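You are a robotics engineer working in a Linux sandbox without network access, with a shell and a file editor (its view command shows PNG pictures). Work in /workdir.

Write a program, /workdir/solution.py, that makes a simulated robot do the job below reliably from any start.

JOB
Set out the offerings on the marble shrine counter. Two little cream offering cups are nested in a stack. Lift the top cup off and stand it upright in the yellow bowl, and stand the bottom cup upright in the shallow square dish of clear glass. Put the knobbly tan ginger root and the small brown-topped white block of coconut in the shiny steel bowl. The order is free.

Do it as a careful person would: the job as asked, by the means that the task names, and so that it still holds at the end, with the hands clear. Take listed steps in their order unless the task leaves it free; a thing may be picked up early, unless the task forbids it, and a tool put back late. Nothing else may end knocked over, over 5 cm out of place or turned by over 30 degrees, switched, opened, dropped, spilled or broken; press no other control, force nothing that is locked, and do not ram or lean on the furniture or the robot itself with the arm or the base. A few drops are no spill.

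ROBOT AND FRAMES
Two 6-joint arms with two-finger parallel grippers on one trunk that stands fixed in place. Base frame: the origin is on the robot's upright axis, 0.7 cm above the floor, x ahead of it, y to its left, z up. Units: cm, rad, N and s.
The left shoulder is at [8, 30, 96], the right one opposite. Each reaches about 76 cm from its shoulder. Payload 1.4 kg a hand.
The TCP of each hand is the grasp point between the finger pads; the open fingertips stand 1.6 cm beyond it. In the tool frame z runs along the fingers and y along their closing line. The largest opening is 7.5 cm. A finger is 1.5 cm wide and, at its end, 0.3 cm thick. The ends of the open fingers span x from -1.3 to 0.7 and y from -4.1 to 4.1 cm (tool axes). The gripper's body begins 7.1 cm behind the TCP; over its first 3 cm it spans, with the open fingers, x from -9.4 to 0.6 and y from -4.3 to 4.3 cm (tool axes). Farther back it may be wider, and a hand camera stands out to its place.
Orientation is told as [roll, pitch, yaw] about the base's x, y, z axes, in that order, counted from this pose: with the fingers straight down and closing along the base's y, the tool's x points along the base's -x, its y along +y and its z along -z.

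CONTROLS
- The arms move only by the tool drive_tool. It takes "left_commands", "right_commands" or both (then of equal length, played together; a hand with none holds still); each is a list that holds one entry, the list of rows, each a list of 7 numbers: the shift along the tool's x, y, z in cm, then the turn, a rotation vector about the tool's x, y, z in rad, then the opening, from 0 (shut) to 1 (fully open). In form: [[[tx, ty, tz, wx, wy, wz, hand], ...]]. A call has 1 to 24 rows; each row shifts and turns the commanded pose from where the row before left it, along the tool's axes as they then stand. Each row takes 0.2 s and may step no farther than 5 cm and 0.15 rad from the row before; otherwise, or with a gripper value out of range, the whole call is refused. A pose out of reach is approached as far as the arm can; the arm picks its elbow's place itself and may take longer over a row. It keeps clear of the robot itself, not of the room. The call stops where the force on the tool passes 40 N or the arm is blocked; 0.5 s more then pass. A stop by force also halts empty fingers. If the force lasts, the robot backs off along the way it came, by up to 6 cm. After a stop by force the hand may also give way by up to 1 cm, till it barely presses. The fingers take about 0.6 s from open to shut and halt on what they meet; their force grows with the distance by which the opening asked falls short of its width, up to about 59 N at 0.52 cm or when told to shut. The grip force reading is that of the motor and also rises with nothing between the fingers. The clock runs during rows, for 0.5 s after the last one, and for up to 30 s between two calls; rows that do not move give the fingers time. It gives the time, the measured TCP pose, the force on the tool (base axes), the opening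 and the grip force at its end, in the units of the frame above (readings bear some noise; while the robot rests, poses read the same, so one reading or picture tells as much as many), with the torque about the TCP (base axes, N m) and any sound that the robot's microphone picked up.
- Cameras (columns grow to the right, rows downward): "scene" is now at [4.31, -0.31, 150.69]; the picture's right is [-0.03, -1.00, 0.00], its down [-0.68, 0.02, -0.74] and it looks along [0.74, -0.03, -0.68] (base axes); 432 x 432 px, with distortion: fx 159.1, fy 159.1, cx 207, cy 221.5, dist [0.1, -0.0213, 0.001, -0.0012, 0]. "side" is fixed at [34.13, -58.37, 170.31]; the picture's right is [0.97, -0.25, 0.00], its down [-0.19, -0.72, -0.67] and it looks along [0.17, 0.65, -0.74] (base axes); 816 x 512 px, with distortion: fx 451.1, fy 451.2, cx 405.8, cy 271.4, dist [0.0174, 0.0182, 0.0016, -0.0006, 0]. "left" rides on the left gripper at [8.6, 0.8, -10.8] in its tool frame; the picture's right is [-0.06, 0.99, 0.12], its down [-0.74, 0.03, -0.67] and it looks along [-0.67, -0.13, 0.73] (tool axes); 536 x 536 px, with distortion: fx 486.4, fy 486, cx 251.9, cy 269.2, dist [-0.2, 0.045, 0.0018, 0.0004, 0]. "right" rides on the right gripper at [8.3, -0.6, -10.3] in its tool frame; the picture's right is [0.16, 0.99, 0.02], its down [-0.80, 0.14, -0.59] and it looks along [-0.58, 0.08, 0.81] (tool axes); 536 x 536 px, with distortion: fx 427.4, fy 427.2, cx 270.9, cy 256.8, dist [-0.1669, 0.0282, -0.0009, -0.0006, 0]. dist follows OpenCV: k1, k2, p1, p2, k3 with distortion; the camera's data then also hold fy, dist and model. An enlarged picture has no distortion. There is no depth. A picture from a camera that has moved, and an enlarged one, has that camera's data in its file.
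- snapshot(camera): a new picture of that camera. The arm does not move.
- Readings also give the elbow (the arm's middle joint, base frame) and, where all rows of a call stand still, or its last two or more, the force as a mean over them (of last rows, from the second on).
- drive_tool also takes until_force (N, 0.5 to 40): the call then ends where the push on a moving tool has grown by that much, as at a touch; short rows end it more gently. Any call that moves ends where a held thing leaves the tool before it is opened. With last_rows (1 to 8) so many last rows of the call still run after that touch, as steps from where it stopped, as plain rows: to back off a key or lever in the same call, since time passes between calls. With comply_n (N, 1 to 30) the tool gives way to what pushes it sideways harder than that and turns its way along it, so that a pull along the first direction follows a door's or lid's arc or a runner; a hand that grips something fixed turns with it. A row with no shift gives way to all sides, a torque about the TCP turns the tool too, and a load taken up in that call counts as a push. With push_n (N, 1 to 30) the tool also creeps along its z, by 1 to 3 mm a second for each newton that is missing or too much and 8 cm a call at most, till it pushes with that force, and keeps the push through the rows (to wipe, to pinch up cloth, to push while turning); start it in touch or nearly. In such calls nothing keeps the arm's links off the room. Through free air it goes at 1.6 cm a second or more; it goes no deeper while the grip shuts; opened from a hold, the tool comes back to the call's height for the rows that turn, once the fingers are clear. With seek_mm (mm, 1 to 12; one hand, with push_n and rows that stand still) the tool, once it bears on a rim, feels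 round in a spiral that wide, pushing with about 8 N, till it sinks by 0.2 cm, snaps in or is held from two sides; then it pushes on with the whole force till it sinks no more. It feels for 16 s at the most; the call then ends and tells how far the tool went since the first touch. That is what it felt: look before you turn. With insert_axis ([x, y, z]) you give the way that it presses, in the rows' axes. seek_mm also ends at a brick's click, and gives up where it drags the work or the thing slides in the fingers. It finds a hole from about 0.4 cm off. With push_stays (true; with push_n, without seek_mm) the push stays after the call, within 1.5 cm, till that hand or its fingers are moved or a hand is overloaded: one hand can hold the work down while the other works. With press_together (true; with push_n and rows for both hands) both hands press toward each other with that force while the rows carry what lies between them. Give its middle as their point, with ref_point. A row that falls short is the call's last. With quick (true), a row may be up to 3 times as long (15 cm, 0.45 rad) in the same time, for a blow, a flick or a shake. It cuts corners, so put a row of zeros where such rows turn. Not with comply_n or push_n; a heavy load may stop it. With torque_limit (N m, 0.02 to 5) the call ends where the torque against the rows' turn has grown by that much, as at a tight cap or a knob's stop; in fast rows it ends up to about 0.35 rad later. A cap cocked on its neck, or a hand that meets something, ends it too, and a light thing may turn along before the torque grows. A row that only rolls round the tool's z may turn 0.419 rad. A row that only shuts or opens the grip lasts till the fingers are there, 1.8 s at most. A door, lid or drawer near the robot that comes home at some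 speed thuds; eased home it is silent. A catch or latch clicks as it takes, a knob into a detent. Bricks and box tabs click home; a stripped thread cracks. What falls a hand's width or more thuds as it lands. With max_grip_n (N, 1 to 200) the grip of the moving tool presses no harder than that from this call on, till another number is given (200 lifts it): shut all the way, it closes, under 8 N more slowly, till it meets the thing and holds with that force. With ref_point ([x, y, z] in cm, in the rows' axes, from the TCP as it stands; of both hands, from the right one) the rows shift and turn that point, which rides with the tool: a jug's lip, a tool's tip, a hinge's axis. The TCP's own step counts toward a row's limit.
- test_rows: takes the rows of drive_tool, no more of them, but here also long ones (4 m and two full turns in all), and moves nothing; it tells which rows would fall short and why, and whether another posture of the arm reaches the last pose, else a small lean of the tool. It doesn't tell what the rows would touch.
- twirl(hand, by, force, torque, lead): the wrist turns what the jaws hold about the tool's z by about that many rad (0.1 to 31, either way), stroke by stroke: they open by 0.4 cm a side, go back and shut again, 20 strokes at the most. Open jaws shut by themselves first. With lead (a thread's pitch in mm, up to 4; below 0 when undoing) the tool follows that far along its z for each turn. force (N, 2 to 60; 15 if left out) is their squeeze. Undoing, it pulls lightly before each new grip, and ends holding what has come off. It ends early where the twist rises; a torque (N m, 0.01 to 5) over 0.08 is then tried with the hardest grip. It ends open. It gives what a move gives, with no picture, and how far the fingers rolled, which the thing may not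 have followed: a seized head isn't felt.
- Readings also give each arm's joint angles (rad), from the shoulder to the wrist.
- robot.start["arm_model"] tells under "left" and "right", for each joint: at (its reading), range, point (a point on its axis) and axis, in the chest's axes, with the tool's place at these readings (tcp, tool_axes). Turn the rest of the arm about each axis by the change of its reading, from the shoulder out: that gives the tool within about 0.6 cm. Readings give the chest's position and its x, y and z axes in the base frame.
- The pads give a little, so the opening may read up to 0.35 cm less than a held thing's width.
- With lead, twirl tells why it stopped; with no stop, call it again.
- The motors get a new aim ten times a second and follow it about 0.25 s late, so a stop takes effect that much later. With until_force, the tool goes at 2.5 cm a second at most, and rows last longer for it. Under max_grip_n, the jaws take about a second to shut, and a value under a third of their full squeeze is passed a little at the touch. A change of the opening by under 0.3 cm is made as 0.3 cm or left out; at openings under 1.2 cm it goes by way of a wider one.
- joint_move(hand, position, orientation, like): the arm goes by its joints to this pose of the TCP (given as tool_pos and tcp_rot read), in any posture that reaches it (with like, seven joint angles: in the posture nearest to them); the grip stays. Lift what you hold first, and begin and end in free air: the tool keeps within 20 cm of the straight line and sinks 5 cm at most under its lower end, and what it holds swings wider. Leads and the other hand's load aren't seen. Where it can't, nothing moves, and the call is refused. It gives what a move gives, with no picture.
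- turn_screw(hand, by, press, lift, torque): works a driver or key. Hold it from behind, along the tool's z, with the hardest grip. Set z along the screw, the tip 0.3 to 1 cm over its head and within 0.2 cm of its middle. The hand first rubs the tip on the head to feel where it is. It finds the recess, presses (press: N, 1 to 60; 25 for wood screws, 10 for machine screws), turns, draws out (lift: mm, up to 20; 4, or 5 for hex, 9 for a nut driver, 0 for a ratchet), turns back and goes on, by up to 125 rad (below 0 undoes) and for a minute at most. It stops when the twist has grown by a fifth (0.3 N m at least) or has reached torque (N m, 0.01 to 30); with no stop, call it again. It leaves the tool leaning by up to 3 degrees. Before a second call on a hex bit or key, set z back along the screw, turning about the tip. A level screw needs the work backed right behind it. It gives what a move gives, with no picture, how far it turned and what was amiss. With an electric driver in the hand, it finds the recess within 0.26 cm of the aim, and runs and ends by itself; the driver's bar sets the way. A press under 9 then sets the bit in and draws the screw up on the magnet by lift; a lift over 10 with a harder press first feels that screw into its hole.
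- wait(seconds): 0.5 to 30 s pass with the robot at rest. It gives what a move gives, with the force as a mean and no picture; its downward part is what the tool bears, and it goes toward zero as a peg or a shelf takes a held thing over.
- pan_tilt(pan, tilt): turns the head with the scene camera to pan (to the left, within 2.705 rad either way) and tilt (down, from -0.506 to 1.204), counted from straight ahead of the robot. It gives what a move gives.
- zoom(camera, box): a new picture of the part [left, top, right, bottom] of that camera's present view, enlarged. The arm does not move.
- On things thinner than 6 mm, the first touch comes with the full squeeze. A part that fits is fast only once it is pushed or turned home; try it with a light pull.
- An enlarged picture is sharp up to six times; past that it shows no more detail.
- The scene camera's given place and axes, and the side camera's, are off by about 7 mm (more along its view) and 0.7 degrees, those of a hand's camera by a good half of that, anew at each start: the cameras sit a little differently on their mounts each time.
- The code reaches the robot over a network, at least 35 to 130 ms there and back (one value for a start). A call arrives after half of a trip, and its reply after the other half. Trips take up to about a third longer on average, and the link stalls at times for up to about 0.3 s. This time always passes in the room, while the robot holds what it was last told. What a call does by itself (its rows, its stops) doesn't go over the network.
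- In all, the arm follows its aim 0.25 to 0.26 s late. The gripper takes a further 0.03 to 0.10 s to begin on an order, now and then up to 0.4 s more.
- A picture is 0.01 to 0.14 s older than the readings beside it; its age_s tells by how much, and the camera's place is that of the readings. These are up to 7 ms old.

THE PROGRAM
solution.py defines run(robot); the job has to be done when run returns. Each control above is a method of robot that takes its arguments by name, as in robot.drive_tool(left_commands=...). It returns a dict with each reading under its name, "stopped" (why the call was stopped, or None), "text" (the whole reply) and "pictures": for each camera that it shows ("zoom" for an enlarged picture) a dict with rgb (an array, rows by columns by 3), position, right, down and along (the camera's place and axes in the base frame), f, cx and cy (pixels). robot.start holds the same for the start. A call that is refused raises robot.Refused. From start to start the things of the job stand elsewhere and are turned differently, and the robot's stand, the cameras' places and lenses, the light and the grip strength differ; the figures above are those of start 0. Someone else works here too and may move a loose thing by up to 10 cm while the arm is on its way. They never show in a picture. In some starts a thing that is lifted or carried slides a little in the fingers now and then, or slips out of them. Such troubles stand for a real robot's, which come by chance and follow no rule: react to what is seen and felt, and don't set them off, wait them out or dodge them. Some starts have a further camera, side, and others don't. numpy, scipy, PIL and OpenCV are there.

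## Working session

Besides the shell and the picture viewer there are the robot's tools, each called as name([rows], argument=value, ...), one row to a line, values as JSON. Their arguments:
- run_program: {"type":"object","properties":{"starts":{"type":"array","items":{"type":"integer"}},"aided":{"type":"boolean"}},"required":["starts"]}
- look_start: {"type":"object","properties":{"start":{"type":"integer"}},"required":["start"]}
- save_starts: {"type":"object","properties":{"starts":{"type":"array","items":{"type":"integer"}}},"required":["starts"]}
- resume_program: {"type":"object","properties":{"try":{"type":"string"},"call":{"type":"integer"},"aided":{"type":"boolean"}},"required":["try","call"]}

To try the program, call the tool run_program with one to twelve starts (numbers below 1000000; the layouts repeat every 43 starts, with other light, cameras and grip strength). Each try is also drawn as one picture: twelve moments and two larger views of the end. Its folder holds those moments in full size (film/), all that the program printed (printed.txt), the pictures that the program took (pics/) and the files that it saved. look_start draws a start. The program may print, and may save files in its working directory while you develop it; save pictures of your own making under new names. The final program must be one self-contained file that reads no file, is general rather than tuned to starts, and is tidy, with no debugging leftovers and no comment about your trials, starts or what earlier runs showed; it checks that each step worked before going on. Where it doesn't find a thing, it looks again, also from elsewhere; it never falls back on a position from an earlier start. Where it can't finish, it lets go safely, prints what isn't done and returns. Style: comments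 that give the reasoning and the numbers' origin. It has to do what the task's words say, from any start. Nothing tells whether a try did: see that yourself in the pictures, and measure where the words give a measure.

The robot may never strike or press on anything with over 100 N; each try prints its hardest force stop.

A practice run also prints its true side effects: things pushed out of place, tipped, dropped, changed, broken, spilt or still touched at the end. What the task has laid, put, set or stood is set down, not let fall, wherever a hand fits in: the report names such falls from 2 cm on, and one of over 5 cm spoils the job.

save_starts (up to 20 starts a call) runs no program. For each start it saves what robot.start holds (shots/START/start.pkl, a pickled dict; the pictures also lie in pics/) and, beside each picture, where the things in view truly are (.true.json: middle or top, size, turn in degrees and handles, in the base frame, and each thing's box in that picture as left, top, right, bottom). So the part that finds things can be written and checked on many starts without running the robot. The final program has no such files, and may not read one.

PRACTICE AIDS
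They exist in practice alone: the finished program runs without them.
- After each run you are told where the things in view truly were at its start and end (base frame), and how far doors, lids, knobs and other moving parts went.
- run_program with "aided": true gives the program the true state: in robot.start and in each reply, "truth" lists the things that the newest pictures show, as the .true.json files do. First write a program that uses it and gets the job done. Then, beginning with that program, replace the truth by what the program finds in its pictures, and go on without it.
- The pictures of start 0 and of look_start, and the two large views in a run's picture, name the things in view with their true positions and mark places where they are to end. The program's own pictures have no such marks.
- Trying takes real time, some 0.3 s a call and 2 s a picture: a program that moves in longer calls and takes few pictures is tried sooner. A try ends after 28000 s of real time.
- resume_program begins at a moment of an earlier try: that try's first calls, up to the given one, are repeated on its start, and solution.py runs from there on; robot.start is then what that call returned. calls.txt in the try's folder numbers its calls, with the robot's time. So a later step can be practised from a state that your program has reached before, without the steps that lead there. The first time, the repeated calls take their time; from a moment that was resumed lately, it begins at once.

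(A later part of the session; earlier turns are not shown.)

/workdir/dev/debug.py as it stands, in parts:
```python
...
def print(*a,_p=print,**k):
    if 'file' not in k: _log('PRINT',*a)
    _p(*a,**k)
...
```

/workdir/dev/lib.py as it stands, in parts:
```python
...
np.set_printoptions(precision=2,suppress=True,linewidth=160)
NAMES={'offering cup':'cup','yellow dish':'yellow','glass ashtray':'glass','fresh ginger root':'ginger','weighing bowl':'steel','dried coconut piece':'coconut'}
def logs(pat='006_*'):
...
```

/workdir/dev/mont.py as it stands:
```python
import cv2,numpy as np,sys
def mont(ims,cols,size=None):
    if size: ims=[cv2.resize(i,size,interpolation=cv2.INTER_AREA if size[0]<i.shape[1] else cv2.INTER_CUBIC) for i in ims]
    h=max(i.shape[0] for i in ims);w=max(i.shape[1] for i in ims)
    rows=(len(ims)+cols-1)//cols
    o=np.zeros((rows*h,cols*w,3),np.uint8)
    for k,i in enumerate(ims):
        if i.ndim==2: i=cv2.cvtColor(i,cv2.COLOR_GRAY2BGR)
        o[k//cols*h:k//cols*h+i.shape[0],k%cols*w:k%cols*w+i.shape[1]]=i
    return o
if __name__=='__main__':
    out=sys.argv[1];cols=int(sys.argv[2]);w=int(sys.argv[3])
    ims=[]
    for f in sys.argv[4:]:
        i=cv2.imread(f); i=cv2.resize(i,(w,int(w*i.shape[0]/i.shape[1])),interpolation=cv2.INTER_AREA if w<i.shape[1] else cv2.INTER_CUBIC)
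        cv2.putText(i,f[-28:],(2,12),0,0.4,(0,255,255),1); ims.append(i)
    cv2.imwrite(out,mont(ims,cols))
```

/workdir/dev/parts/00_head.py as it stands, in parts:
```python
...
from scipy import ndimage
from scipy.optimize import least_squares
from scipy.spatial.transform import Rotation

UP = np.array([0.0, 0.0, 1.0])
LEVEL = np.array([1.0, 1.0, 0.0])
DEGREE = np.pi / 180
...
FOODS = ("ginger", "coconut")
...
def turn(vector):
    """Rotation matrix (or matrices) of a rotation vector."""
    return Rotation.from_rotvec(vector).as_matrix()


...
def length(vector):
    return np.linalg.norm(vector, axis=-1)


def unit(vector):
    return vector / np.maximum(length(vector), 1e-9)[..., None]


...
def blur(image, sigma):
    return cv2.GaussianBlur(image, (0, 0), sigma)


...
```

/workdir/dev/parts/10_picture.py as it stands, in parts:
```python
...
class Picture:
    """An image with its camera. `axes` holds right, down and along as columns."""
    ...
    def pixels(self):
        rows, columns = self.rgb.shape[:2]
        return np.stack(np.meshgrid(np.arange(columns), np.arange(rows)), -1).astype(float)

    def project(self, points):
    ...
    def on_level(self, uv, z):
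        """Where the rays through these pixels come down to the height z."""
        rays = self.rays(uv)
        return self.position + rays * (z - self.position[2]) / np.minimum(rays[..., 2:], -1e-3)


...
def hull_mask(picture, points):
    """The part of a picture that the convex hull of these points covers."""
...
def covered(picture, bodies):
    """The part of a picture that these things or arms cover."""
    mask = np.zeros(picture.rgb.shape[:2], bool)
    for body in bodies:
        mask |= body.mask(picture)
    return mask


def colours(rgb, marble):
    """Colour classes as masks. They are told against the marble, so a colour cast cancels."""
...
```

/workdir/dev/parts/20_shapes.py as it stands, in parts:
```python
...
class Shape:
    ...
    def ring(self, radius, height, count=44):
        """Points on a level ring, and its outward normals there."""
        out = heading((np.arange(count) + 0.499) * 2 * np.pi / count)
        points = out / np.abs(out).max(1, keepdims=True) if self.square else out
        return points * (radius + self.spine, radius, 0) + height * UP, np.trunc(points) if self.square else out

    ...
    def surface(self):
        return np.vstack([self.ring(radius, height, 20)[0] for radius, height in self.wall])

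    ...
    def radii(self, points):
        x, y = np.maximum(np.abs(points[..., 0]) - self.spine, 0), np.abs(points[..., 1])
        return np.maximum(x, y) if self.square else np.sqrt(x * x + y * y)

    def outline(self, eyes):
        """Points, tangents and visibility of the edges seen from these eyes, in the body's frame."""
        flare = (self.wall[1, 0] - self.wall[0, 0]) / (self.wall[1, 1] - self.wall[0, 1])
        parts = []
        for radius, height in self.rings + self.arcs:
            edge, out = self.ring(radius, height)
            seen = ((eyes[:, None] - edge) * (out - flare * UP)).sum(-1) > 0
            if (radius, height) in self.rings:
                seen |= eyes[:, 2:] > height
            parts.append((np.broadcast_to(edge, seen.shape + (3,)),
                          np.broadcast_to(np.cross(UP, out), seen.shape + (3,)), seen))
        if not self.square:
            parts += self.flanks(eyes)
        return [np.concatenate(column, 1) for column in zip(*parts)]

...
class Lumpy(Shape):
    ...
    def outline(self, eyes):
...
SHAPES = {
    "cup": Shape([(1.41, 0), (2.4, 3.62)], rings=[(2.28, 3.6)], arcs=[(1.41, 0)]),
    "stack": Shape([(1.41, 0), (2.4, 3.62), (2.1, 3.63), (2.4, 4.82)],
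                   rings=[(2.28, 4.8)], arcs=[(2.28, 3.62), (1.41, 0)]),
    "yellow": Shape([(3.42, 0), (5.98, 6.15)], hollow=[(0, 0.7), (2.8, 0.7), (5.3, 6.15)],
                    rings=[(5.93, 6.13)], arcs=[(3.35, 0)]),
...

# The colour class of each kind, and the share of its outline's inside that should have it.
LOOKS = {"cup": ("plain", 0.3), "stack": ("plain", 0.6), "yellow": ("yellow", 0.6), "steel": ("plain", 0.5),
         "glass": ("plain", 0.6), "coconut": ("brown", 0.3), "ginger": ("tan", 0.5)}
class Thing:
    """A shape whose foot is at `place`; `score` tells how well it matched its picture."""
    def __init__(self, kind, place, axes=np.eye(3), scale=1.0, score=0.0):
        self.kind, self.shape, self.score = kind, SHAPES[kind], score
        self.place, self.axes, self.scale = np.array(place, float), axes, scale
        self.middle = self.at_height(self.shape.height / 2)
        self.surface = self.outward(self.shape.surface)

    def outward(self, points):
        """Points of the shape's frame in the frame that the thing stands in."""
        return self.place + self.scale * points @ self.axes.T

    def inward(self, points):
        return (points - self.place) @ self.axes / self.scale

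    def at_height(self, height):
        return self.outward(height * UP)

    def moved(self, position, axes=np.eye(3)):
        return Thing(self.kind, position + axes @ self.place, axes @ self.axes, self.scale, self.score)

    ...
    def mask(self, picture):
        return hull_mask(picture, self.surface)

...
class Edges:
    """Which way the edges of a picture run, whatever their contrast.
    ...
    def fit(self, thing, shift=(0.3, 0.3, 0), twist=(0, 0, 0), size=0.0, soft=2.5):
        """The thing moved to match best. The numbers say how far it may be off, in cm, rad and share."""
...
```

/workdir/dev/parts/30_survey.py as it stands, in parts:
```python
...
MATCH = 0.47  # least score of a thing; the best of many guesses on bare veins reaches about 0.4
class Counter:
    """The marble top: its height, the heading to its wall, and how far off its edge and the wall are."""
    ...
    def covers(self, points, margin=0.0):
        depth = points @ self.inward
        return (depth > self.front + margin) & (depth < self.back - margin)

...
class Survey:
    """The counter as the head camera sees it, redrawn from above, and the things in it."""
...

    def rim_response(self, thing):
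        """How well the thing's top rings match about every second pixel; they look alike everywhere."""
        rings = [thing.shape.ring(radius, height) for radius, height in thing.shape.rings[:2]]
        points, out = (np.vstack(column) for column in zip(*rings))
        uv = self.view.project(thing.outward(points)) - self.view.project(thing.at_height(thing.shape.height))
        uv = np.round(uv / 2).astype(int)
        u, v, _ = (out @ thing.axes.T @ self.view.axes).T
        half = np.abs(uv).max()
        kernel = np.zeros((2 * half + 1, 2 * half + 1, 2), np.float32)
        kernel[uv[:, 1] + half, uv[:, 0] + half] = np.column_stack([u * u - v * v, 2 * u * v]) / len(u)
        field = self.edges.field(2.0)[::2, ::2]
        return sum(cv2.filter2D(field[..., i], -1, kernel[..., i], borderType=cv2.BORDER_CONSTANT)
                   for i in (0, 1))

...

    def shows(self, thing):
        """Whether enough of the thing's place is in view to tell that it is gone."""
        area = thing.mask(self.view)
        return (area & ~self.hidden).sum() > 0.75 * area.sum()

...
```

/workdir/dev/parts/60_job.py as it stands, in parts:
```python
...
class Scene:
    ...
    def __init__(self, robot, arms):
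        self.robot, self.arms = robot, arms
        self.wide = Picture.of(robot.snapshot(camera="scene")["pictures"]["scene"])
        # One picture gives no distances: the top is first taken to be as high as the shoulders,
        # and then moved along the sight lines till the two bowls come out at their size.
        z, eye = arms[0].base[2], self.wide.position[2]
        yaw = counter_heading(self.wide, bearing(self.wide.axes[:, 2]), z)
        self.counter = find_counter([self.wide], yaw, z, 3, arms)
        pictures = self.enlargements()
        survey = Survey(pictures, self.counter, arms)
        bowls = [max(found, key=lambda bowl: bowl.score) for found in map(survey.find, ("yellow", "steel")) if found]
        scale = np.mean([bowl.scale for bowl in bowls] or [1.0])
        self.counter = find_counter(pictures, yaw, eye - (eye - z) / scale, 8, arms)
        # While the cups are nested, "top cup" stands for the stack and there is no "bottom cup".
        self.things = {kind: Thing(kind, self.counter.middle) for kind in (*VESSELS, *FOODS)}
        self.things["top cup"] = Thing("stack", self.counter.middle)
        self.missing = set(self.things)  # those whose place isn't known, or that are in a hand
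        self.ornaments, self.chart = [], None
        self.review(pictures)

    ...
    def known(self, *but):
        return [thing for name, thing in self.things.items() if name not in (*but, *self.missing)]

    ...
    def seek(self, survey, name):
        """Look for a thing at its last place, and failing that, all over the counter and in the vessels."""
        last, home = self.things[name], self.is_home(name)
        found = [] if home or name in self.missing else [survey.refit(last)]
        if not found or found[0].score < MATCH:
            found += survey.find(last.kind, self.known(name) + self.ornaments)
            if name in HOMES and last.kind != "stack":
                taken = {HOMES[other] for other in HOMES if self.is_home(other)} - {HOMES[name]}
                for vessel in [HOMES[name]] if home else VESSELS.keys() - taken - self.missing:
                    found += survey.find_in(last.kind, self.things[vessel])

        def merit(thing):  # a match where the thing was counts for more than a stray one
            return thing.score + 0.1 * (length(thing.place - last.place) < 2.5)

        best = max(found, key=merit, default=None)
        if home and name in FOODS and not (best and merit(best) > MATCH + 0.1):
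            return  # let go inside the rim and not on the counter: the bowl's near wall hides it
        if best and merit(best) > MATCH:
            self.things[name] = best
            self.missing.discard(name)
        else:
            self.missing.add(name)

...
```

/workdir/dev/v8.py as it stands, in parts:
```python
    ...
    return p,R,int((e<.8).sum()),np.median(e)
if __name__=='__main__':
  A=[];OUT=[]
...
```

```bash
cd /workdir/dev; cat > ed.py <<'E'
import os; os.chdir('/workdir/dev')
def sub(f,a,b):
    s=open(f).read(); assert s.count(a)==1,(f,a,s.count(a)); open(f,'w').write(s.replace(a,b))
def cut(f,a,z,b):
    s=open(f).read(); assert s.count(a)==1,(f,a,s.count(a)); i=s.index(a); j=s.index(z,i+1) if z else len(s); open(f,'w').write(s[:i]+b+s[j:])
H,P,S,V,A,L,J=('parts/'+n for n in sorted(os.listdir('parts')))
E
python3 - <<'E'
from ed import *
sub(H,'from scipy.optimize import least_squares\n','from scipy.optimize import least_squares\nfrom scipy.sparse import csgraph, csr_matrix\nfrom scipy.spatial import cKDTree\n')
# shapes
sub(S,'''                seen |= eyes[:, 2:] > height
''','''                seen |= eyes[:, 2:] > height
            elif height < 0.2:  # the foot of a thing that has fallen over
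                seen |= eyes[:, 2:] < 0
''')
sub(S,'''        self.surface = self.outward(self.shape.surface)

''','''        self.surface = self.outward(self.shape.surface)
        self.upright = axes[2, 2] > 0.9

    @classmethod
    def resting(cls, kind, spot, yaw, rest, scale=1.0):
        """A thing that rests on this spot in one of its RESTS."""
        thing = cls(kind, spot, turn(yaw * UP) @ turn(np.radians([*rest, 0])), scale)
        return thing.moved(spot - (*thing.middle[:2], thing.surface[:, 2].min()))

''')
sub(S,'''# The colour class of each kind''','''# How a thing may come to rest: turned from its usual stand about its x and y, in degrees.
# A cup lies on its cone's side; the ginger can stand on edge, propped on a knob.
RESTS = {"cup": [(0, 0), (0, 75), (180, 0)], "coconut": [(0, 0), (90, 0), (0, 90), (180, 0)],
         "ginger": [(0, 0), (71, 0), (-71, 0), (116, 0), (-116, 0), (180, 0)]}

# The colour class of each kind''')
# survey
cut(V,'    def rim_response','    def shows','''    def response(self, thing, anchor):
        """How well the thing's outline matches with the point `anchor` moved to every second pixel."""
        points, tangents, used = (part[0] for part in thing.shape.outline(thing.inward(self.view.position)[None]))
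        if thing.upright:  # its top rings alone, for they look alike all over the counter
            used = used & (points[:, 2] > 0.9 * thing.shape.height)
        uv, ahead = (self.view.project(thing.outward(points[used] + step * tangents[used])) for step in (0, 0.01))
        u, v = unit(ahead - uv).T
        uv = np.round((uv - self.view.project(anchor)) / 2).astype(int)
        half = np.abs(uv).max()
        kernel = np.zeros((2 * half + 1, 2 * half + 1, 2), np.float32)
        kernel[uv[:, 1] + half, uv[:, 0] + half] = np.column_stack([v * v - u * u, -2 * u * v]) / len(u)
        field = self.edges.field(2.0)[::2, ::2]
        return sum(cv2.filter2D(field[..., i], -1, kernel[..., i], borderType=cv2.BORDER_CONSTANT)
                   for i in (0, 1))

    def guesses(self, kind, rest, near, allowed):
        """A few likely poses for a thing that rests so, on the level of the spot `near`."""
        if kind in FOODS:
            yaws, scales = np.arange(0, 360 if kind == "ginger" or any(rest) else 180, 45), [1.0]
        elif kind == "glass":  # its faint double rim matches only at nearly the right turn and size
            yaws, scales = np.arange(0, 90, 4.5), [0.9, 0.95, 1.0, 1.05]
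        else:
            yaws, scales = np.arange(0, 360, 12 if rest[1] else 360), [1.0]
        models = [Thing.resting(kind, near, yaw * DEGREE, rest, scale) for yaw in yaws for scale in scales]
        anchor = models[0].middle if kind in FOODS or any(rest) else models[0].at_height(SHAPES[kind].height)
        if kind in FOODS:  # a small warm patch on a plain ground
            warm = (self.colours["warm"] & ~self.hidden)[::2, ::2].astype(np.float32)
            responses = [blur(warm, 4) - 1.5 * blur(warm, 11)]
        else:
            responses = (self.response(model, anchor) for model in models)
        best, which = -1.0, 0
        for index, response in enumerate(responses):
            best, which = np.maximum(best, response), np.where(response > best, index, which)
        shifts = self.view.on_level(self.view.pixels()[::2, ::2], anchor[2]) - anchor
        best = best * allowed(near + shifts)
        peaks = np.argwhere((best == ndimage.maximum_filter(best, 9)) & (best > max(0.5 * best.max(), 0.05)))
        for row, column in sorted(peaks, key=lambda peak: -best[tuple(peak)])[:5]:
            for model in models if kind in FOODS else [models[which[row, column]]]:
                yield model.moved(shifts[row, column])

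    def colour_fit(self, thing):
        """1 if enough of the thing's area has its colour, and less in proportion."""
        area = thing.mask(self.view) & ~self.hidden
        colour, least = LOOKS[thing.kind]
        return min(1.0, np.count_nonzero(self.colours[colour] & area) / max(np.count_nonzero(area), 1) / least)

    def refit(self, thing, size=0.0):
        """The thing fitted near where it is given; its score is cut if its colour is wrong."""
        yaw = 0.3 if thing.kind in FOODS or not thing.upright else 0.05 * thing.shape.square
        thing = self.edges.fit(thing, twist=(0, 0, yaw), size=size)
        thing.score *= self.colour_fit(thing)
        return thing

    def matches(self, kind, near, allowed):
        fitted = [self.refit(guess, 0.025) for rest in RESTS.get(kind, [(0, 0)])
                  for guess in self.guesses(kind, rest, near, allowed) if self.colour_fit(guess) > 0.5]
        return [thing for thing in fitted if thing.score > MATCH]

    def without(self, mask):
        """This survey with a further part of it counted as hidden."""
        part = copy.copy(self)
        part.hidden = self.hidden | mask
        part.edges = Edges(self.view, part.hidden)
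        return part

    def find(self, kind, near, others=()):
        """The matches for a kind on the counter, where none of the others stands."""
        def free(places):
            gaps = [length((places - other.middle) * LEVEL) - other.shape.wall[0, 0] for other in others]
            return self.counter.covers(places) & np.all(np.array(gaps) > 1.3, 0)

        part = self.without(covered(self.view, [other for other in others if other.kind in ("yellow", "steel")]))
        return part.matches(kind, np.array([*near[:2], self.counter.z]), free)

    def find_in(self, kind, vessel):
        """The matches for a kind on the floor of a vessel, whose near wall hides a part of them."""
        shape = vessel.shape
        mouth = hull_mask(self.view, vessel.outward(shape.ring(*shape.top[-2])[0]))
        return self.without(vessel.mask(self.view) & ~mouth).matches(
            kind, vessel.at_height(shape.floor), lambda places: shape.radii(vessel.inward(places)) < shape.top[1, 0])

''')
sub(J,'''        bowls = [max(found, key=lambda bowl: bowl.score) for found in map(survey.find, ("yellow", "steel")) if found]
        scale = np.mean([bowl.scale for bowl in bowls] or [1.0])
''','''        bowls = [survey.find(kind, self.counter.middle) for kind in ("yellow", "steel")]
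        scale = np.mean([max(found, key=lambda bowl: bowl.score).scale for found in bowls if found] or [1.0])
''')
sub(J,'survey.find(last.kind, self.known(name)','survey.find(last.kind, last.place, self.known(name)')
E
cat lib.py; cat > w1.py <<'E'
from lib import *
import glob,pickle,sys,time,re
def load(f):
    d=pickle.load(open(f,'rb'))
    return d,Survey([Picture(*t) for t in d['tiles']],Counter(*d['counter']),[])
NM={'offering cup':'cup','fresh ginger root':'ginger','dried coconut piece':'coconut'}
def restname(t):
    up=t.axes[2]
    return int(round(np.degrees(np.arctan2(up[1],up[2])))) if abs(up[0])<.5 else 'y'
if __name__=='__main__':
  seen=set()
  for run in sorted(glob.glob('../runs/015_*')):
    for f in sorted(glob.glob(run+'/tiles*.pkl')):
        d=pickle.load(open(f,'rb'))
        if len(d['tiles'])<3 or not d['things']: continue
        todo=[t for t in d['truth'] if t['name'] in NM and t.get('tilt',0)>40 and (run,t['name'],round(t['yaw']/15)) not in seen]
        if not todo: continue
        d,S=load(f)
        ves={k:max(S.find(k,S.counter.middle),key=lambda t:t.score) for k in ('yellow','steel')}
        off=ves['yellow'].middle-[t for t in d['truth'] if t['name']=='yellow dish'][0]['centre']
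        for t in todo:
            seen.add((run,t['name'],round(t['yaw']/15)));k=NM[t['name']];c=t['centre']+off
            inside=[v for v in ves.values() if length((v.place-c)*LEVEL)<4]
            if inside and k!='cup': continue
            t0=time.time()
            found=S.find_in(k,inside[0]) if inside else S.find(k,c+[4,-5,0],list(ves.values()))
            best={}
            for x in sorted(found,key=lambda x:x.score):
                if length((x.middle-c)*LEVEL)<3: best[restname(x)]=x
            false=[x.score for x in found if all(length((x.middle-off-u['centre'])*LEVEL)>4 for u in d['truth'] if u['name'] in NM)]
            print(run[-7:],k,'IN' if inside else '',t['tilt'],t['yaw'],'|',*[f"{r}:{x.score:.2f} d{length((x.middle-c)*LEVEL):.1f}" for r,x in sorted(best.items(),key=lambda p:-p[1].score)],'| false',np.round(max(false+[0]),2),f'{time.time()-t0:.1f}s')
E
python3 w1.py
```

```text
import glob,pickle,os,sys,time
_D=os.path.dirname(os.path.abspath(__file__))
for _f in sorted(glob.glob(_D+'/parts/*.py')): exec(compile(open(_f).read(),_f,'exec'))
from mont import mont
np.set_printoptions(precision=2,suppress=True,linewidth=160)
NAMES={'offering cup':'cup','yellow dish':'yellow','glass ashtray':'glass','fresh ginger root':'ginger','weighing bowl':'steel','dried coconut piece':'coconut'}
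def logs(pat='006_*'):
    for f in sorted(glob.glob(f'/workdir/runs/{pat}/log.pkl')):
        yield int(f.split('start')[1].split('/')[0]),pickle.load(open(f,'rb'))
def tr(truth):
    T={}
    for t in truth: T.setdefault(NAMES.get(t['name'],t['name']),t)
    return T
def bgr(rgb): return np.clip(rgb,0,255).astype(np.uint8)[...,::-1].copy()
start10 cup IN 75 129.0 | y:0.64 d0.8 | false 0 1.1s
start12 cup IN 180 -80.0 | 180:0.90 d0.3 y:0.60 d1.1 | false 0 1.1s
start12 cup IN 47 178.0 | | false 0 1.2s
start12 ginger  116 -159.0 | -116:0.81 d0.2 116:0.77 d0.3 -71:0.69 d0.3 71:0.69 d0.1 | false 0 6.3s
start13 cup IN 76 100.0 | y:0.67 d0.1 0:0.63 d0.3 | false 0 1.0s
start13 cup  76 -105.0 | y:0.67 d0.2 | false 0 1.3s
_start4 cup  75 -93.0 | | false 0 1.3s
_start4 cup IN 74 -147.0 | y:0.83 d0.3 0:0.50 d0.3 | false 0 1.1s
_start5 cup IN 180 -81.0 | 180:0.91 d0.3 y:0.61 d1.2 | false 0 1.2s
_start5 ginger  71 176.0 | -71:0.78 d1.4 71:0.78 d1.2 116:0.78 d0.7 -116:0.76 d1.0 | false 0 3.9s
_start5 coconut  88 -81.0 | 90:0.69 d0.6 0:0.56 d1.2 180:0.47 d0.1 | false 0 2.6s
_start6 ginger  116 -112.0 | -116:0.76 d0.3 180:0.61 d0.4 116:0.58 d0.2 71:0.57 d0.6 -71:0.54 d0.7 0:0.52 d0.3 | false 0 7.2s
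_start6 cup  74 166.0 | | false 0 1.3s
_start7 cup  76 -118.0 | y:0.74 d0.3 | false 0 1.3s
_start7 cup  76 117.0 | y:0.71 d0.2 | false 0 1.3s
_start7 ginger  116 155.0 | -116:0.88 d1.1 116:0.86 d0.8 71:0.81 d0.9 -71:0.80 d1.1 180:0.59 d0.2 0:0.55 d0.3 | false 0 4.4s
_start9 cup  75 154.0 | y:0.65 d0.1 | false 0 1.4s
```

```bash
cd /workdir/dev && ls && wc -l parts/*.py && cat build.sh ed.py && cat parts/00_head.py parts/10_picture.py
```

```text
build.sh
crop.py
debug.py
e1.py
e2.py
e3.py
ed.py
g.py
held.sh
kin.py
lib.py
m.png
m2.png
mont.py
mov.py
old
out.txt
ov.py
parts
reg.pkl
tab.py
util.py
v1.py
v10.py
v11.py
v12.py
v13.py
v14.py
v2.py
v3.py
v4.py
v5.py
v6.py
v7.py
v8.py
v9.py
w1.py
x1.py
x2.py
x3.py
   78 parts/00_head.py
  113 parts/10_picture.py
  260 parts/20_shapes.py
  250 parts/30_survey.py
  280 parts/40_arm.py
  168 parts/50_plan.py
  319 parts/60_job.py
 1468 total
#!/bin/sh
cd /workdir/dev
if [ "$1" = final ]; then cat parts/*.py > ../solution.py; else cat parts/*.py debug.py $1 > ../solution.py; fi
python3 -m py_compile ../solution.py && wc -l ../solution.py; rm -rf ../__pycache__
import os; os.chdir('/workdir/dev')
def sub(f,a,b):
    s=open(f).read(); assert s.count(a)==1,(f,a,s.count(a)); open(f,'w').write(s.replace(a,b))
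def cut(f,a,z,b):
    s=open(f).read(); assert s.count(a)==1,(f,a,s.count(a)); i=s.index(a); j=s.index(z,i+1) if z else len(s); open(f,'w').write(s[:i]+b+s[j:])
H,P,S,V,A,L,J=('parts/'+n for n in sorted(os.listdir('parts')))
"""Set out the offerings on the shrine counter."""
import contextlib
import copy
import functools
import itertools
from collections import namedtuple

import cv2
import numpy as np
from scipy import ndimage
from scipy.optimize import least_squares
from scipy.sparse import csgraph, csr_matrix
from scipy.spatial import cKDTree
from scipy.spatial.transform import Rotation

UP = np.array([0.0, 0.0, 1.0])
LEVEL = np.array([1.0, 1.0, 0.0])
DEGREE = np.pi / 180

VESSELS = {"yellow": "yellow bowl", "steel": "steel bowl", "glass": "glass dish"}
FOODS = ("ginger", "coconut")
# In the order of work: the ginger goes before the coconut, which fits into the room that is left.
HOMES = {"top cup": "yellow", "bottom cup": "glass", "ginger": "steel", "coconut": "steel"}
SLAB = 3.0  # thickness of the marble, cm
SPAN = 70.0  # the arms reach no farther than this along the counter, either way


class Setback(Exception):
    """A step didn't work; the job looks again and tries anew."""


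def turn(vector):
    """Rotation matrix (or matrices) of a rotation vector."""
    return Rotation.from_rotvec(vector).as_matrix()


def turn_vector(matrix):
    return Rotation.from_matrix(matrix).as_rotvec()


def heading(angle):
    """Level unit vector(s) at this angle from the base's x."""
    return np.stack([np.cos(angle), np.sin(angle), np.zeros_like(angle)], -1)


def bearing(vector):
    return np.arctan2(vector[..., 1], vector[..., 0])


def length(vector):
    return np.linalg.norm(vector, axis=-1)


def unit(vector):
    return vector / np.maximum(length(vector), 1e-9)[..., None]


def combinations(*values):
    """Every combination of these values, as one flat array for each."""
    return [grid.ravel() for grid in np.meshgrid(*values, indexing="ij")]


def blur(image, sigma):
    return cv2.GaussianBlur(image, (0, 0), sigma)


def grow(mask, pixels):
    """The mask widened by so many pixels."""
    return cv2.distanceTransform((~mask).astype(np.uint8), cv2.DIST_L2, 3) <= pixels


def sample(image, uv):
    """Bilinear values of an image at pixel places of any shape; 0 outside it."""
    flat = np.nan_to_num(uv).reshape(-1, uv.shape[-2], 2).clip(-9e3, 9e3).astype(np.float32)
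    values = cv2.remap(image, flat, None, cv2.INTER_LINEAR)
    return values.reshape(uv.shape[:-1] + image.shape[2:])


# ------------------------------------------------------------------ pictures

class Picture:
    """An image with its camera. `axes` holds right, down and along as columns."""

    def __init__(self, rgb, position, axes, focal, centre, dist=None):
        self.rgb = np.asarray(rgb, np.float32)
        self.position = np.array(position, float)
        self.axes = np.array(axes, float)
        self.focal = np.array(focal, float)
        self.centre = np.array(centre, float)
        self.dist = np.zeros(5) if dist is None else np.array(dist, float)
        self.valid = np.ones(self.rgb.shape[:2], bool)

    @classmethod
    def of(cls, data):
        axes = np.column_stack([data["right"], data["down"], data["along"]])
        return cls(data["rgb"], data["position"], axes, [data["f"], data.get("fy", data["f"])],
                   [data["cx"], data["cy"]], data.get("dist"))

    def moved(self, position, axes):
        """The picture with its camera carried from a frame's own axes to where that frame stands."""
        return Picture(self.rgb, position + axes @ self.position, axes @ self.axes,
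                       self.focal, self.centre, self.dist)

    def halved(self):
        rgb = cv2.resize(self.rgb, None, fx=0.5, fy=0.5, interpolation=cv2.INTER_AREA)
        return Picture(rgb, self.position, self.axes, self.focal / 2, self.centre / 2 - 0.25, self.dist)

    def pixels(self):
        rows, columns = self.rgb.shape[:2]
        return np.stack(np.meshgrid(np.arange(columns), np.arange(rows)), -1).astype(float)

    def project(self, points):
        local = (points - self.position) @ self.axes
        depth = np.maximum(local[..., 2], 1e-3)
        x, y = local[..., 0] / depth, local[..., 1] / depth
        if self.dist.any():
            k1, k2, p1, p2, k3 = self.dist
            # The lens polynomial folds back far outside the image, so it is cut off there.
            r2 = np.minimum(x * x + y * y, 3.0)
            gain = 1 + r2 * (k1 + r2 * (k2 + r2 * k3))
            x, y = (x * gain + 2 * p1 * x * y + p2 * (r2 + 2 * x * x),
                    y * gain + 2 * p2 * x * y + p1 * (r2 + 2 * y * y))
        return np.stack([x, y], -1) * self.focal + self.centre

    def rays(self, uv):
        xy = (np.asarray(uv, float) - self.centre) / self.focal
        if self.dist.any():
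            xy = cv2.undistortPoints(xy.reshape(-1, 1, 2), np.eye(3), self.dist).reshape(xy.shape)
        return np.concatenate([xy, np.ones_like(xy[..., :1])], -1) @ self.axes.T

    def on_level(self, uv, z):
        """Where the rays through these pixels come down to the height z."""
        rays = self.rays(uv)
        return self.position + rays * (z - self.position[2]) / np.minimum(rays[..., 2:], -1e-3)


def top_view(pictures, middle, yaw, extent, scale):
    """Pictures from one place, redrawn as one that looks straight down.

    `yaw` is the heading of its upward direction; it spans `extent` cm about `middle`
    at `scale` pixels a cm. Level circles and squares keep their shape in it.
    """
    columns, rows = (int(e * scale) for e in extent)
    axes = np.column_stack([heading(yaw - np.pi / 2), -heading(yaw), -UP])
    local = (middle - pictures[0].position) @ axes
    view = Picture(np.zeros((rows, columns, 3)), pictures[0].position, axes, [local[2] * scale] * 2,
                   np.array([columns, rows]) / 2 - local[:2] * scale)
    points = view.on_level(view.pixels(), middle[2])
    total = np.full((rows, columns), 1e-6, np.float32)
    for picture in pictures:
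        uv = picture.project(points)
        border = np.minimum(uv, np.array(picture.rgb.shape[1::-1]) - 1 - uv).min(-1)
        weight = np.clip(border - 1, 0, 60).astype(np.float32) ** 2  # fade, so seams make no edges
        view.rgb += sample(picture.rgb, uv) * weight[..., None]
        view.valid &= sample(np.float32(~picture.valid), uv) == 0
        total += weight
    view.rgb /= total[..., None]
    view.valid &= total > 0.5
    return view


def hull_mask(picture, points):
    """The part of a picture that the convex hull of these points covers."""
    mask = np.zeros(picture.rgb.shape[:2], np.uint8)
    points = points[(points - picture.position) @ picture.axes[:, 2] > 0.5]
    if len(points) > 2:
        corners = picture.project(points).clip(-9e3, 9e3).round().astype(np.int32)
        cv2.fillConvexPoly(mask, cv2.convexHull(corners), 1)
    return mask > 0


def covered(picture, bodies):
    """The part of a picture that these things or arms cover."""
    mask = np.zeros(picture.rgb.shape[:2], bool)
    for body in bodies:
        mask |= body.mask(picture)
    return mask


def colours(rgb, marble):
    """Colour classes as masks. They are told against the marble, so a colour cast cancels."""
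    tint = np.log((blur(rgb, 1.2) + 3) / (np.median(rgb[marble], 0) + 3))
    red, green, blue = np.moveaxis(tint, -1, 0)
    dark = green < -0.75
    yellow = green - blue > np.maximum(0.45, 2.2 * (red - green))
    warm = (red - blue > 0.2) & (red - green > 0.06) & ~yellow
    brown = warm & (2 * (red - 2 * green + blue) - green > 0.47)  # redder and darker than tan
    return {"dark": dark & (red - blue < 0.25), "yellow": yellow, "warm": warm, "brown": brown,
            "tan": warm & ~brown, "plain": (np.abs(red - blue) < 0.3) & ~dark}
```

```bash
cd /workdir/dev && cat parts/20_shapes.py
```

```text
# -------------------------------------------------------------------- shapes

class Shape:
    """A round or square body, told by (radius, height) pairs in cm.

    wall: the outside, from foot to rim. hollow: the inside, from the axis out to the rim.
    rings: level edges seen all round from above. arcs: level edges seen on the near side only.
    spine: how much farther the body reaches along its x than its radius says.
    """

    def __init__(self, wall, hollow=(), rings=(), arcs=(), spine=0.0, square=False):
        self.wall = np.array(wall, float)
        self.radius, self.height = self.wall[:, 0].max(), self.wall[-1, 1]
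        self.top = np.array([*(hollow or [(0, self.height)]), (self.radius, self.height)], float)
        self.floor = self.top[0, 1]
        self.rings, self.arcs, self.spine, self.square = list(rings), list(arcs), spine, square

    def ring(self, radius, height, count=44):
        """Points on a level ring, and its outward normals there."""
        out = heading((np.arange(count) + 0.499) * 2 * np.pi / count)
        points = out / np.abs(out).max(1, keepdims=True) if self.square else out
        return points * (radius + self.spine, radius, 0) + height * UP, np.trunc(points) if self.square else out

    def surface(self):
        return np.vstack([self.ring(radius, height, 20)[0] for radius, height in self.wall])

    def depths(self):
        """Signed distance from the body by height (from -5 cm on) and radius, in half millimetres."""
        solid = np.zeros((1000, 400), np.uint8)
        section = np.vstack([(0, 0), self.wall, self.top[::-1]]) + (0, 5)
        cv2.fillPoly(solid, [np.round(section * 20).astype(np.int32)], 1)
        outside, inside = (cv2.distanceTransform(part, cv2.DIST_L2, 5) for part in (1 - solid, solid))
        return (outside - inside) / 20

    def radii(self, points):
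        x, y = np.maximum(np.abs(points[..., 0]) - self.spine, 0), np.abs(points[..., 1])
        return np.maximum(x, y) if self.square else np.sqrt(x * x + y * y)

    def outline(self, eyes):
        """Points, tangents and visibility of the edges seen from these eyes, in the body's frame."""
        flare = (self.wall[1, 0] - self.wall[0, 0]) / (self.wall[1, 1] - self.wall[0, 1])
        parts = []
        for radius, height in self.rings + self.arcs:
            edge, out = self.ring(radius, height)
            seen = ((eyes[:, None] - edge) * (out - flare * UP)).sum(-1) > 0
            if (radius, height) in self.rings:
                seen |= eyes[:, 2:] > height
            elif height < 0.2:  # the foot of a thing that has fallen over
                seen |= eyes[:, 2:] < 0
            parts.append((np.broadcast_to(edge, seen.shape + (3,)),
                          np.broadcast_to(np.cross(UP, out), seen.shape + (3,)), seen))
        if not self.square:
            parts += self.flanks(eyes)
        return [np.concatenate(column, 1) for column in zip(*parts)]

    def flanks(self, eyes):
        """The two lines on a round wall along which the sight lines graze it."""
        heights = np.linspace(0.08, 0.92, 12) * self.height
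        radii = np.interp(heights, self.wall[:, 1], self.wall[:, 0])
        flares = (np.interp(heights + 0.01, self.wall[:, 1], self.wall[:, 0]) - radii) / 0.01
        cosine = (radii + flares * (eyes[:, 2:] - heights)) / length(eyes[:, None, :2])
        parts = []
        for sign in (1, -1):
            out = heading(bearing(eyes)[:, None] + sign * np.arccos(cosine.clip(-1, 1)))
            parts.append((out * radii[:, None] + heights[:, None] * UP, out * flares[:, None] + UP,
                          np.abs(cosine) < 1))
        return parts


class Lumpy(Shape):
    """A body whose outline is that of a few overlapping ellipsoids, given as (centre, radii)."""

    def __init__(self, lumps, wall, spine):
        super().__init__(wall, spine=spine)
        self.lumps = np.array(lumps, float)
        ball = unit(np.column_stack(combinations(*[(-1.0, 0, 1)] * 3)))
        self.surface = np.vstack([centre + radii * ball for centre, radii in self.lumps])

    def outline(self, eyes):
        parts = []
        for index, (centre, radii) in enumerate(self.lumps):
            sight = (eyes - centre) / radii  # so scaled, the lump is a ball of radius 1
            share = 1 / length(sight)[:, None, None]
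            first = unit(np.cross(sight, UP + 0.01))[:, None]
            second = np.cross(unit(sight)[:, None], first)
            angles = np.arange(0, 2 * np.pi, 0.6 / radii.sum())[:, None]
            circle = np.cos(angles) * first + np.sin(angles) * second
            limb = centre + radii * (share ** 2 * sight[:, None] + np.sqrt(1 - share ** 2) * circle)
            seen = np.ones(limb.shape[:2], bool)
            for other, size in np.delete(self.lumps, index, 0):
                seen &= length(np.cross((limb - other) / size, unit((limb - eyes[:, None]) / size))) > 1
            parts.append((limb, (np.cos(angles) * second - np.sin(angles) * first) * radii, seen))
        return [np.concatenate(column, 1) for column in zip(*parts)]


SHAPES = {
    "cup": Shape([(1.41, 0), (2.4, 3.62)], rings=[(2.28, 3.6)], arcs=[(1.41, 0)]),
    "stack": Shape([(1.41, 0), (2.4, 3.62), (2.1, 3.63), (2.4, 4.82)],
                   rings=[(2.28, 4.8)], arcs=[(2.28, 3.62), (1.41, 0)]),
    "yellow": Shape([(3.42, 0), (5.98, 6.15)], hollow=[(0, 0.7), (2.8, 0.7), (5.3, 6.15)],
                    rings=[(5.93, 6.13)], arcs=[(3.35, 0)]),
    "steel": Shape([(3.4, 0), (4.65, 1.5), (6.1, 3.35), (6.45, 5.6)],
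                   hollow=[(0, 0.7), (3.2, 0.7), (5.5, 3.4), (6.0, 5.6)], rings=[(6.5, 5.6)], arcs=[(3.4, 0.1)]),
    "glass": Shape([(6.0, 0), (6.0, 2.7)], hollow=[(0, 1.2), (4.6, 1.2), (4.7, 2.7)],
                   rings=[(5.92, 2.52), (4.65, 2.45), (5.95, 0.08)], square=True),
    "coconut": Shape([(1.42, 0), (1.42, 1.6)], rings=[(1.43, 1.5)], arcs=[(1.33, 1.15), (1.3, 0.15)],
                     spine=0.62, square=True),
    "ginger": Lumpy([[(0, 0, 1.1), (2.92, 1.23, 1.09)], [(1.09, 1.17, 0.8), (0.92, 0.92, 0.68)],
                     [(-1.43, -1.12, 0.73), (0.67, 0.67, 0.54)]], [(1.2, 0), (1.7, 0.9), (0.5, 2.2)], spine=1.3),
    "pagoda": Shape([(6.0, 0), (0.5, 40)]),
    "censer": Shape([(4.2, 0), (7.2, 4.5), (8.0, 9.1)]),
}

# How a thing may come to rest: turned from its usual stand about its x and y, in degrees.
# A cup lies on its cone's side; the ginger can stand on edge, propped on a knob.
RESTS = {"cup": [(0, 0), (0, 75), (180, 0)], "coconut": [(0, 0), (90, 0), (0, 90), (180, 0)],
         "ginger": [(0, 0), (71, 0), (-71, 0), (116, 0), (-116, 0), (180, 0)]}

# The colour class of each kind, and the share of its outline's inside that should have it.
LOOKS = {"cup": ("plain", 0.3), "stack": ("plain", 0.6), "yellow": ("yellow", 0.6), "steel": ("plain", 0.5),
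         "glass": ("plain", 0.6), "coconut": ("brown", 0.3), "ginger": ("tan", 0.5)}


class Thing:
    """A shape whose foot is at `place`; `score` tells how well it matched its picture."""

    def __init__(self, kind, place, axes=np.eye(3), scale=1.0, score=0.0):
        self.kind, self.shape, self.score = kind, SHAPES[kind], score
        self.place, self.axes, self.scale = np.array(place, float), axes, scale
        self.middle = self.at_height(self.shape.height / 2)
        self.surface = self.outward(self.shape.surface)
        self.upright = axes[2, 2] > 0.9

    @classmethod
    def resting(cls, kind, spot, yaw, rest, scale=1.0):
        """A thing that rests on this spot in one of its RESTS."""
        thing = cls(kind, spot, turn(yaw * UP) @ turn(np.radians([*rest, 0])), scale)
        return thing.moved(spot - (*thing.middle[:2], thing.surface[:, 2].min()))

    def outward(self, points):
        """Points of the shape's frame in the frame that the thing stands in."""
        return self.place + self.scale * points @ self.axes.T

    def inward(self, points):
        return (points - self.place) @ self.axes / self.scale

    def at_height(self, height):
        return self.outward(height * UP)

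    def moved(self, position, axes=np.eye(3)):
        return Thing(self.kind, position + axes @ self.place, axes @ self.axes, self.scale, self.score)

    def levelled(self, z):
        """The thing as it comes to stand if it is let go over the height z."""
        upright = Rotation.align_vectors([UP], [self.axes[:, 2]])[0].as_matrix() @ self.axes
        return Thing(self.kind, [*self.middle[:2], z], upright, self.scale, self.score)

    def seen_from(self, position, axes):
        return self.moved(-position @ axes, axes.T)

    def mask(self, picture):
        return hull_mask(picture, self.surface)

    def distance(self, points):
        """Signed distance of points from the body; far points read too near, but still far."""
        local = self.inward(points)
        rows = (20 * local[..., 2] + 100.5).astype(int).clip(0, 999)
        columns = (20 * self.shape.radii(local) + 0.5).astype(int).clip(0, 399)
        return self.shape.depths[rows, columns] * self.scale

    def top_under(self, points):
        """Height of the upright body's upper surface under these points; its foot's beside it."""
        radii = self.shape.radii(self.inward(points))
        return self.place[2] + self.scale * np.interp(radii, *self.shape.top.T, right=0)


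# ------------------------------------------------------------ outline fitting

def climb(score, start, spread, rounds=8, count=120):
    """Maximise score(vectors) near `start` by drawing samples about the best so far."""
    random = np.random.default_rng(0)
    best, middle, spread = np.array(start, float), np.array(start, float), np.array(spread, float)
    for _ in range(rounds):
        tries = np.vstack([best, middle, middle + spread * random.standard_normal((count, len(best)))])
        scores = score(tries)
        order = np.argsort(-scores)[:8]
        best = tries[order[0]]
        middle = (best + tries[order[:4]].mean(0)) / 2
        spread = 0.35 * spread + 0.5 * np.sqrt(((tries[order] - middle) ** 2).mean(0))
    return best, float(scores[order[0]])


class Edges:
    """Which way the edges of a picture run, whatever their contrast.

    The field is the colour structure tensor over the edge energy near by, so that the faint rim
    of a cream cup on marble counts about as much as a strong edge, and veins average out to 0.
    """

    def __init__(self, picture, hidden):
        self.picture, self.hidden = picture, hidden
        self.fields = {}

    def field(self, soft, hue_only=False):
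        """The two tensor terms and whether a pixel is seen, blurred by `soft` pixels."""
        key = soft, hue_only
        if key not in self.fields:
            self.fields[key] = blur(self.field(0, hue_only), soft) if soft else self.tensor(hue_only)
        return self.fields[key]

    def tensor(self, hue_only):
        sigma = 1.8 if hue_only else 1.0
        image = blur(np.log(self.picture.rgb + 20), sigma)
        if hue_only:
            image -= image.mean(-1, keepdims=True)
        gx, gy = (cv2.Sobel(image, -1, *order, scale=1 / 8) for order in ((1, 0), (0, 1)))
        energy = (gx * gx + gy * gy).sum(-1)
        grain = 2 * np.percentile(energy[self.picture.valid], 30) + 1e-9
        norm = energy / 2 + blur(energy, 3 * sigma) + grain
        field = np.dstack([(gx * gx - gy * gy).sum(-1), 2 * (gx * gy).sum(-1), norm]) / norm[..., None]
        return field * ~grow(self.hidden, 4)[..., None]

    def support(self, points, tangents, visible, soft=0.8, hue_only=False):
        """Mean agreement (about 0 by chance, about 1 at best) of 3-D curves with the edges."""
        uv = self.picture.project(points)
        u, v = np.moveaxis(unit(self.picture.project(points + 0.01 * tangents) - uv), -1, 0)
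        a, b, seen = np.moveaxis(sample(self.field(soft, hue_only), uv), -1, 0)
        agreement = ((a * (v * v - u * u) - 2 * b * u * v) * visible).sum(-1)
        # Hidden stretches are excused, but no more than six tenths of an outline.
        return agreement / (np.maximum((seen * visible).sum(-1), 0.4 * visible.sum(-1)) + 1e-6)

    def fit(self, thing, shift=(0.3, 0.3, 0), twist=(0, 0, 0), size=0.0, soft=2.5):
        """The thing moved to match best. The numbers say how far it may be off, in cm, rad and share."""
        spread = np.array([*shift, *twist, size], float)
        # The ginger's dark rings would pass for its outline, but they have its hue.
        hue_only = thing.kind == "ginger"

        def changed(changes):
            turns = turn(changes[:, 3:6])
            places = thing.middle + changes[:, :3] + turns @ (thing.place - thing.middle)
            return places, turns @ thing.axes, thing.scale + changes[:, 6:]

        def scores(changes, softness):
            places, axes, scales = changed(changes)
            eyes = np.einsum("ni,nij->nj", self.picture.position - places, axes) / scales
            points, tangents, visible = thing.shape.outline(eyes)
            frames = axes.transpose(0, 2, 1) * scales[..., None]
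            stray = ((changes / np.maximum(spread, 1e-6)) ** 2).sum(1)
            return self.support(points @ frames + places[:, None], tangents @ frames, visible,
                                softness, hue_only) - 0.004 * stray

        count = 30 * np.count_nonzero(spread)
        change, _ = climb(lambda changes: scores(changes, soft), np.zeros(7), spread, count=count)
        change, score = climb(lambda changes: scores(changes, 1.0), change, 0.2 * spread, 6, count)
        places, axes, scales = changed(change[None])
        return Thing(thing.kind, places[0], axes[0], scales[0, 0], score)
```

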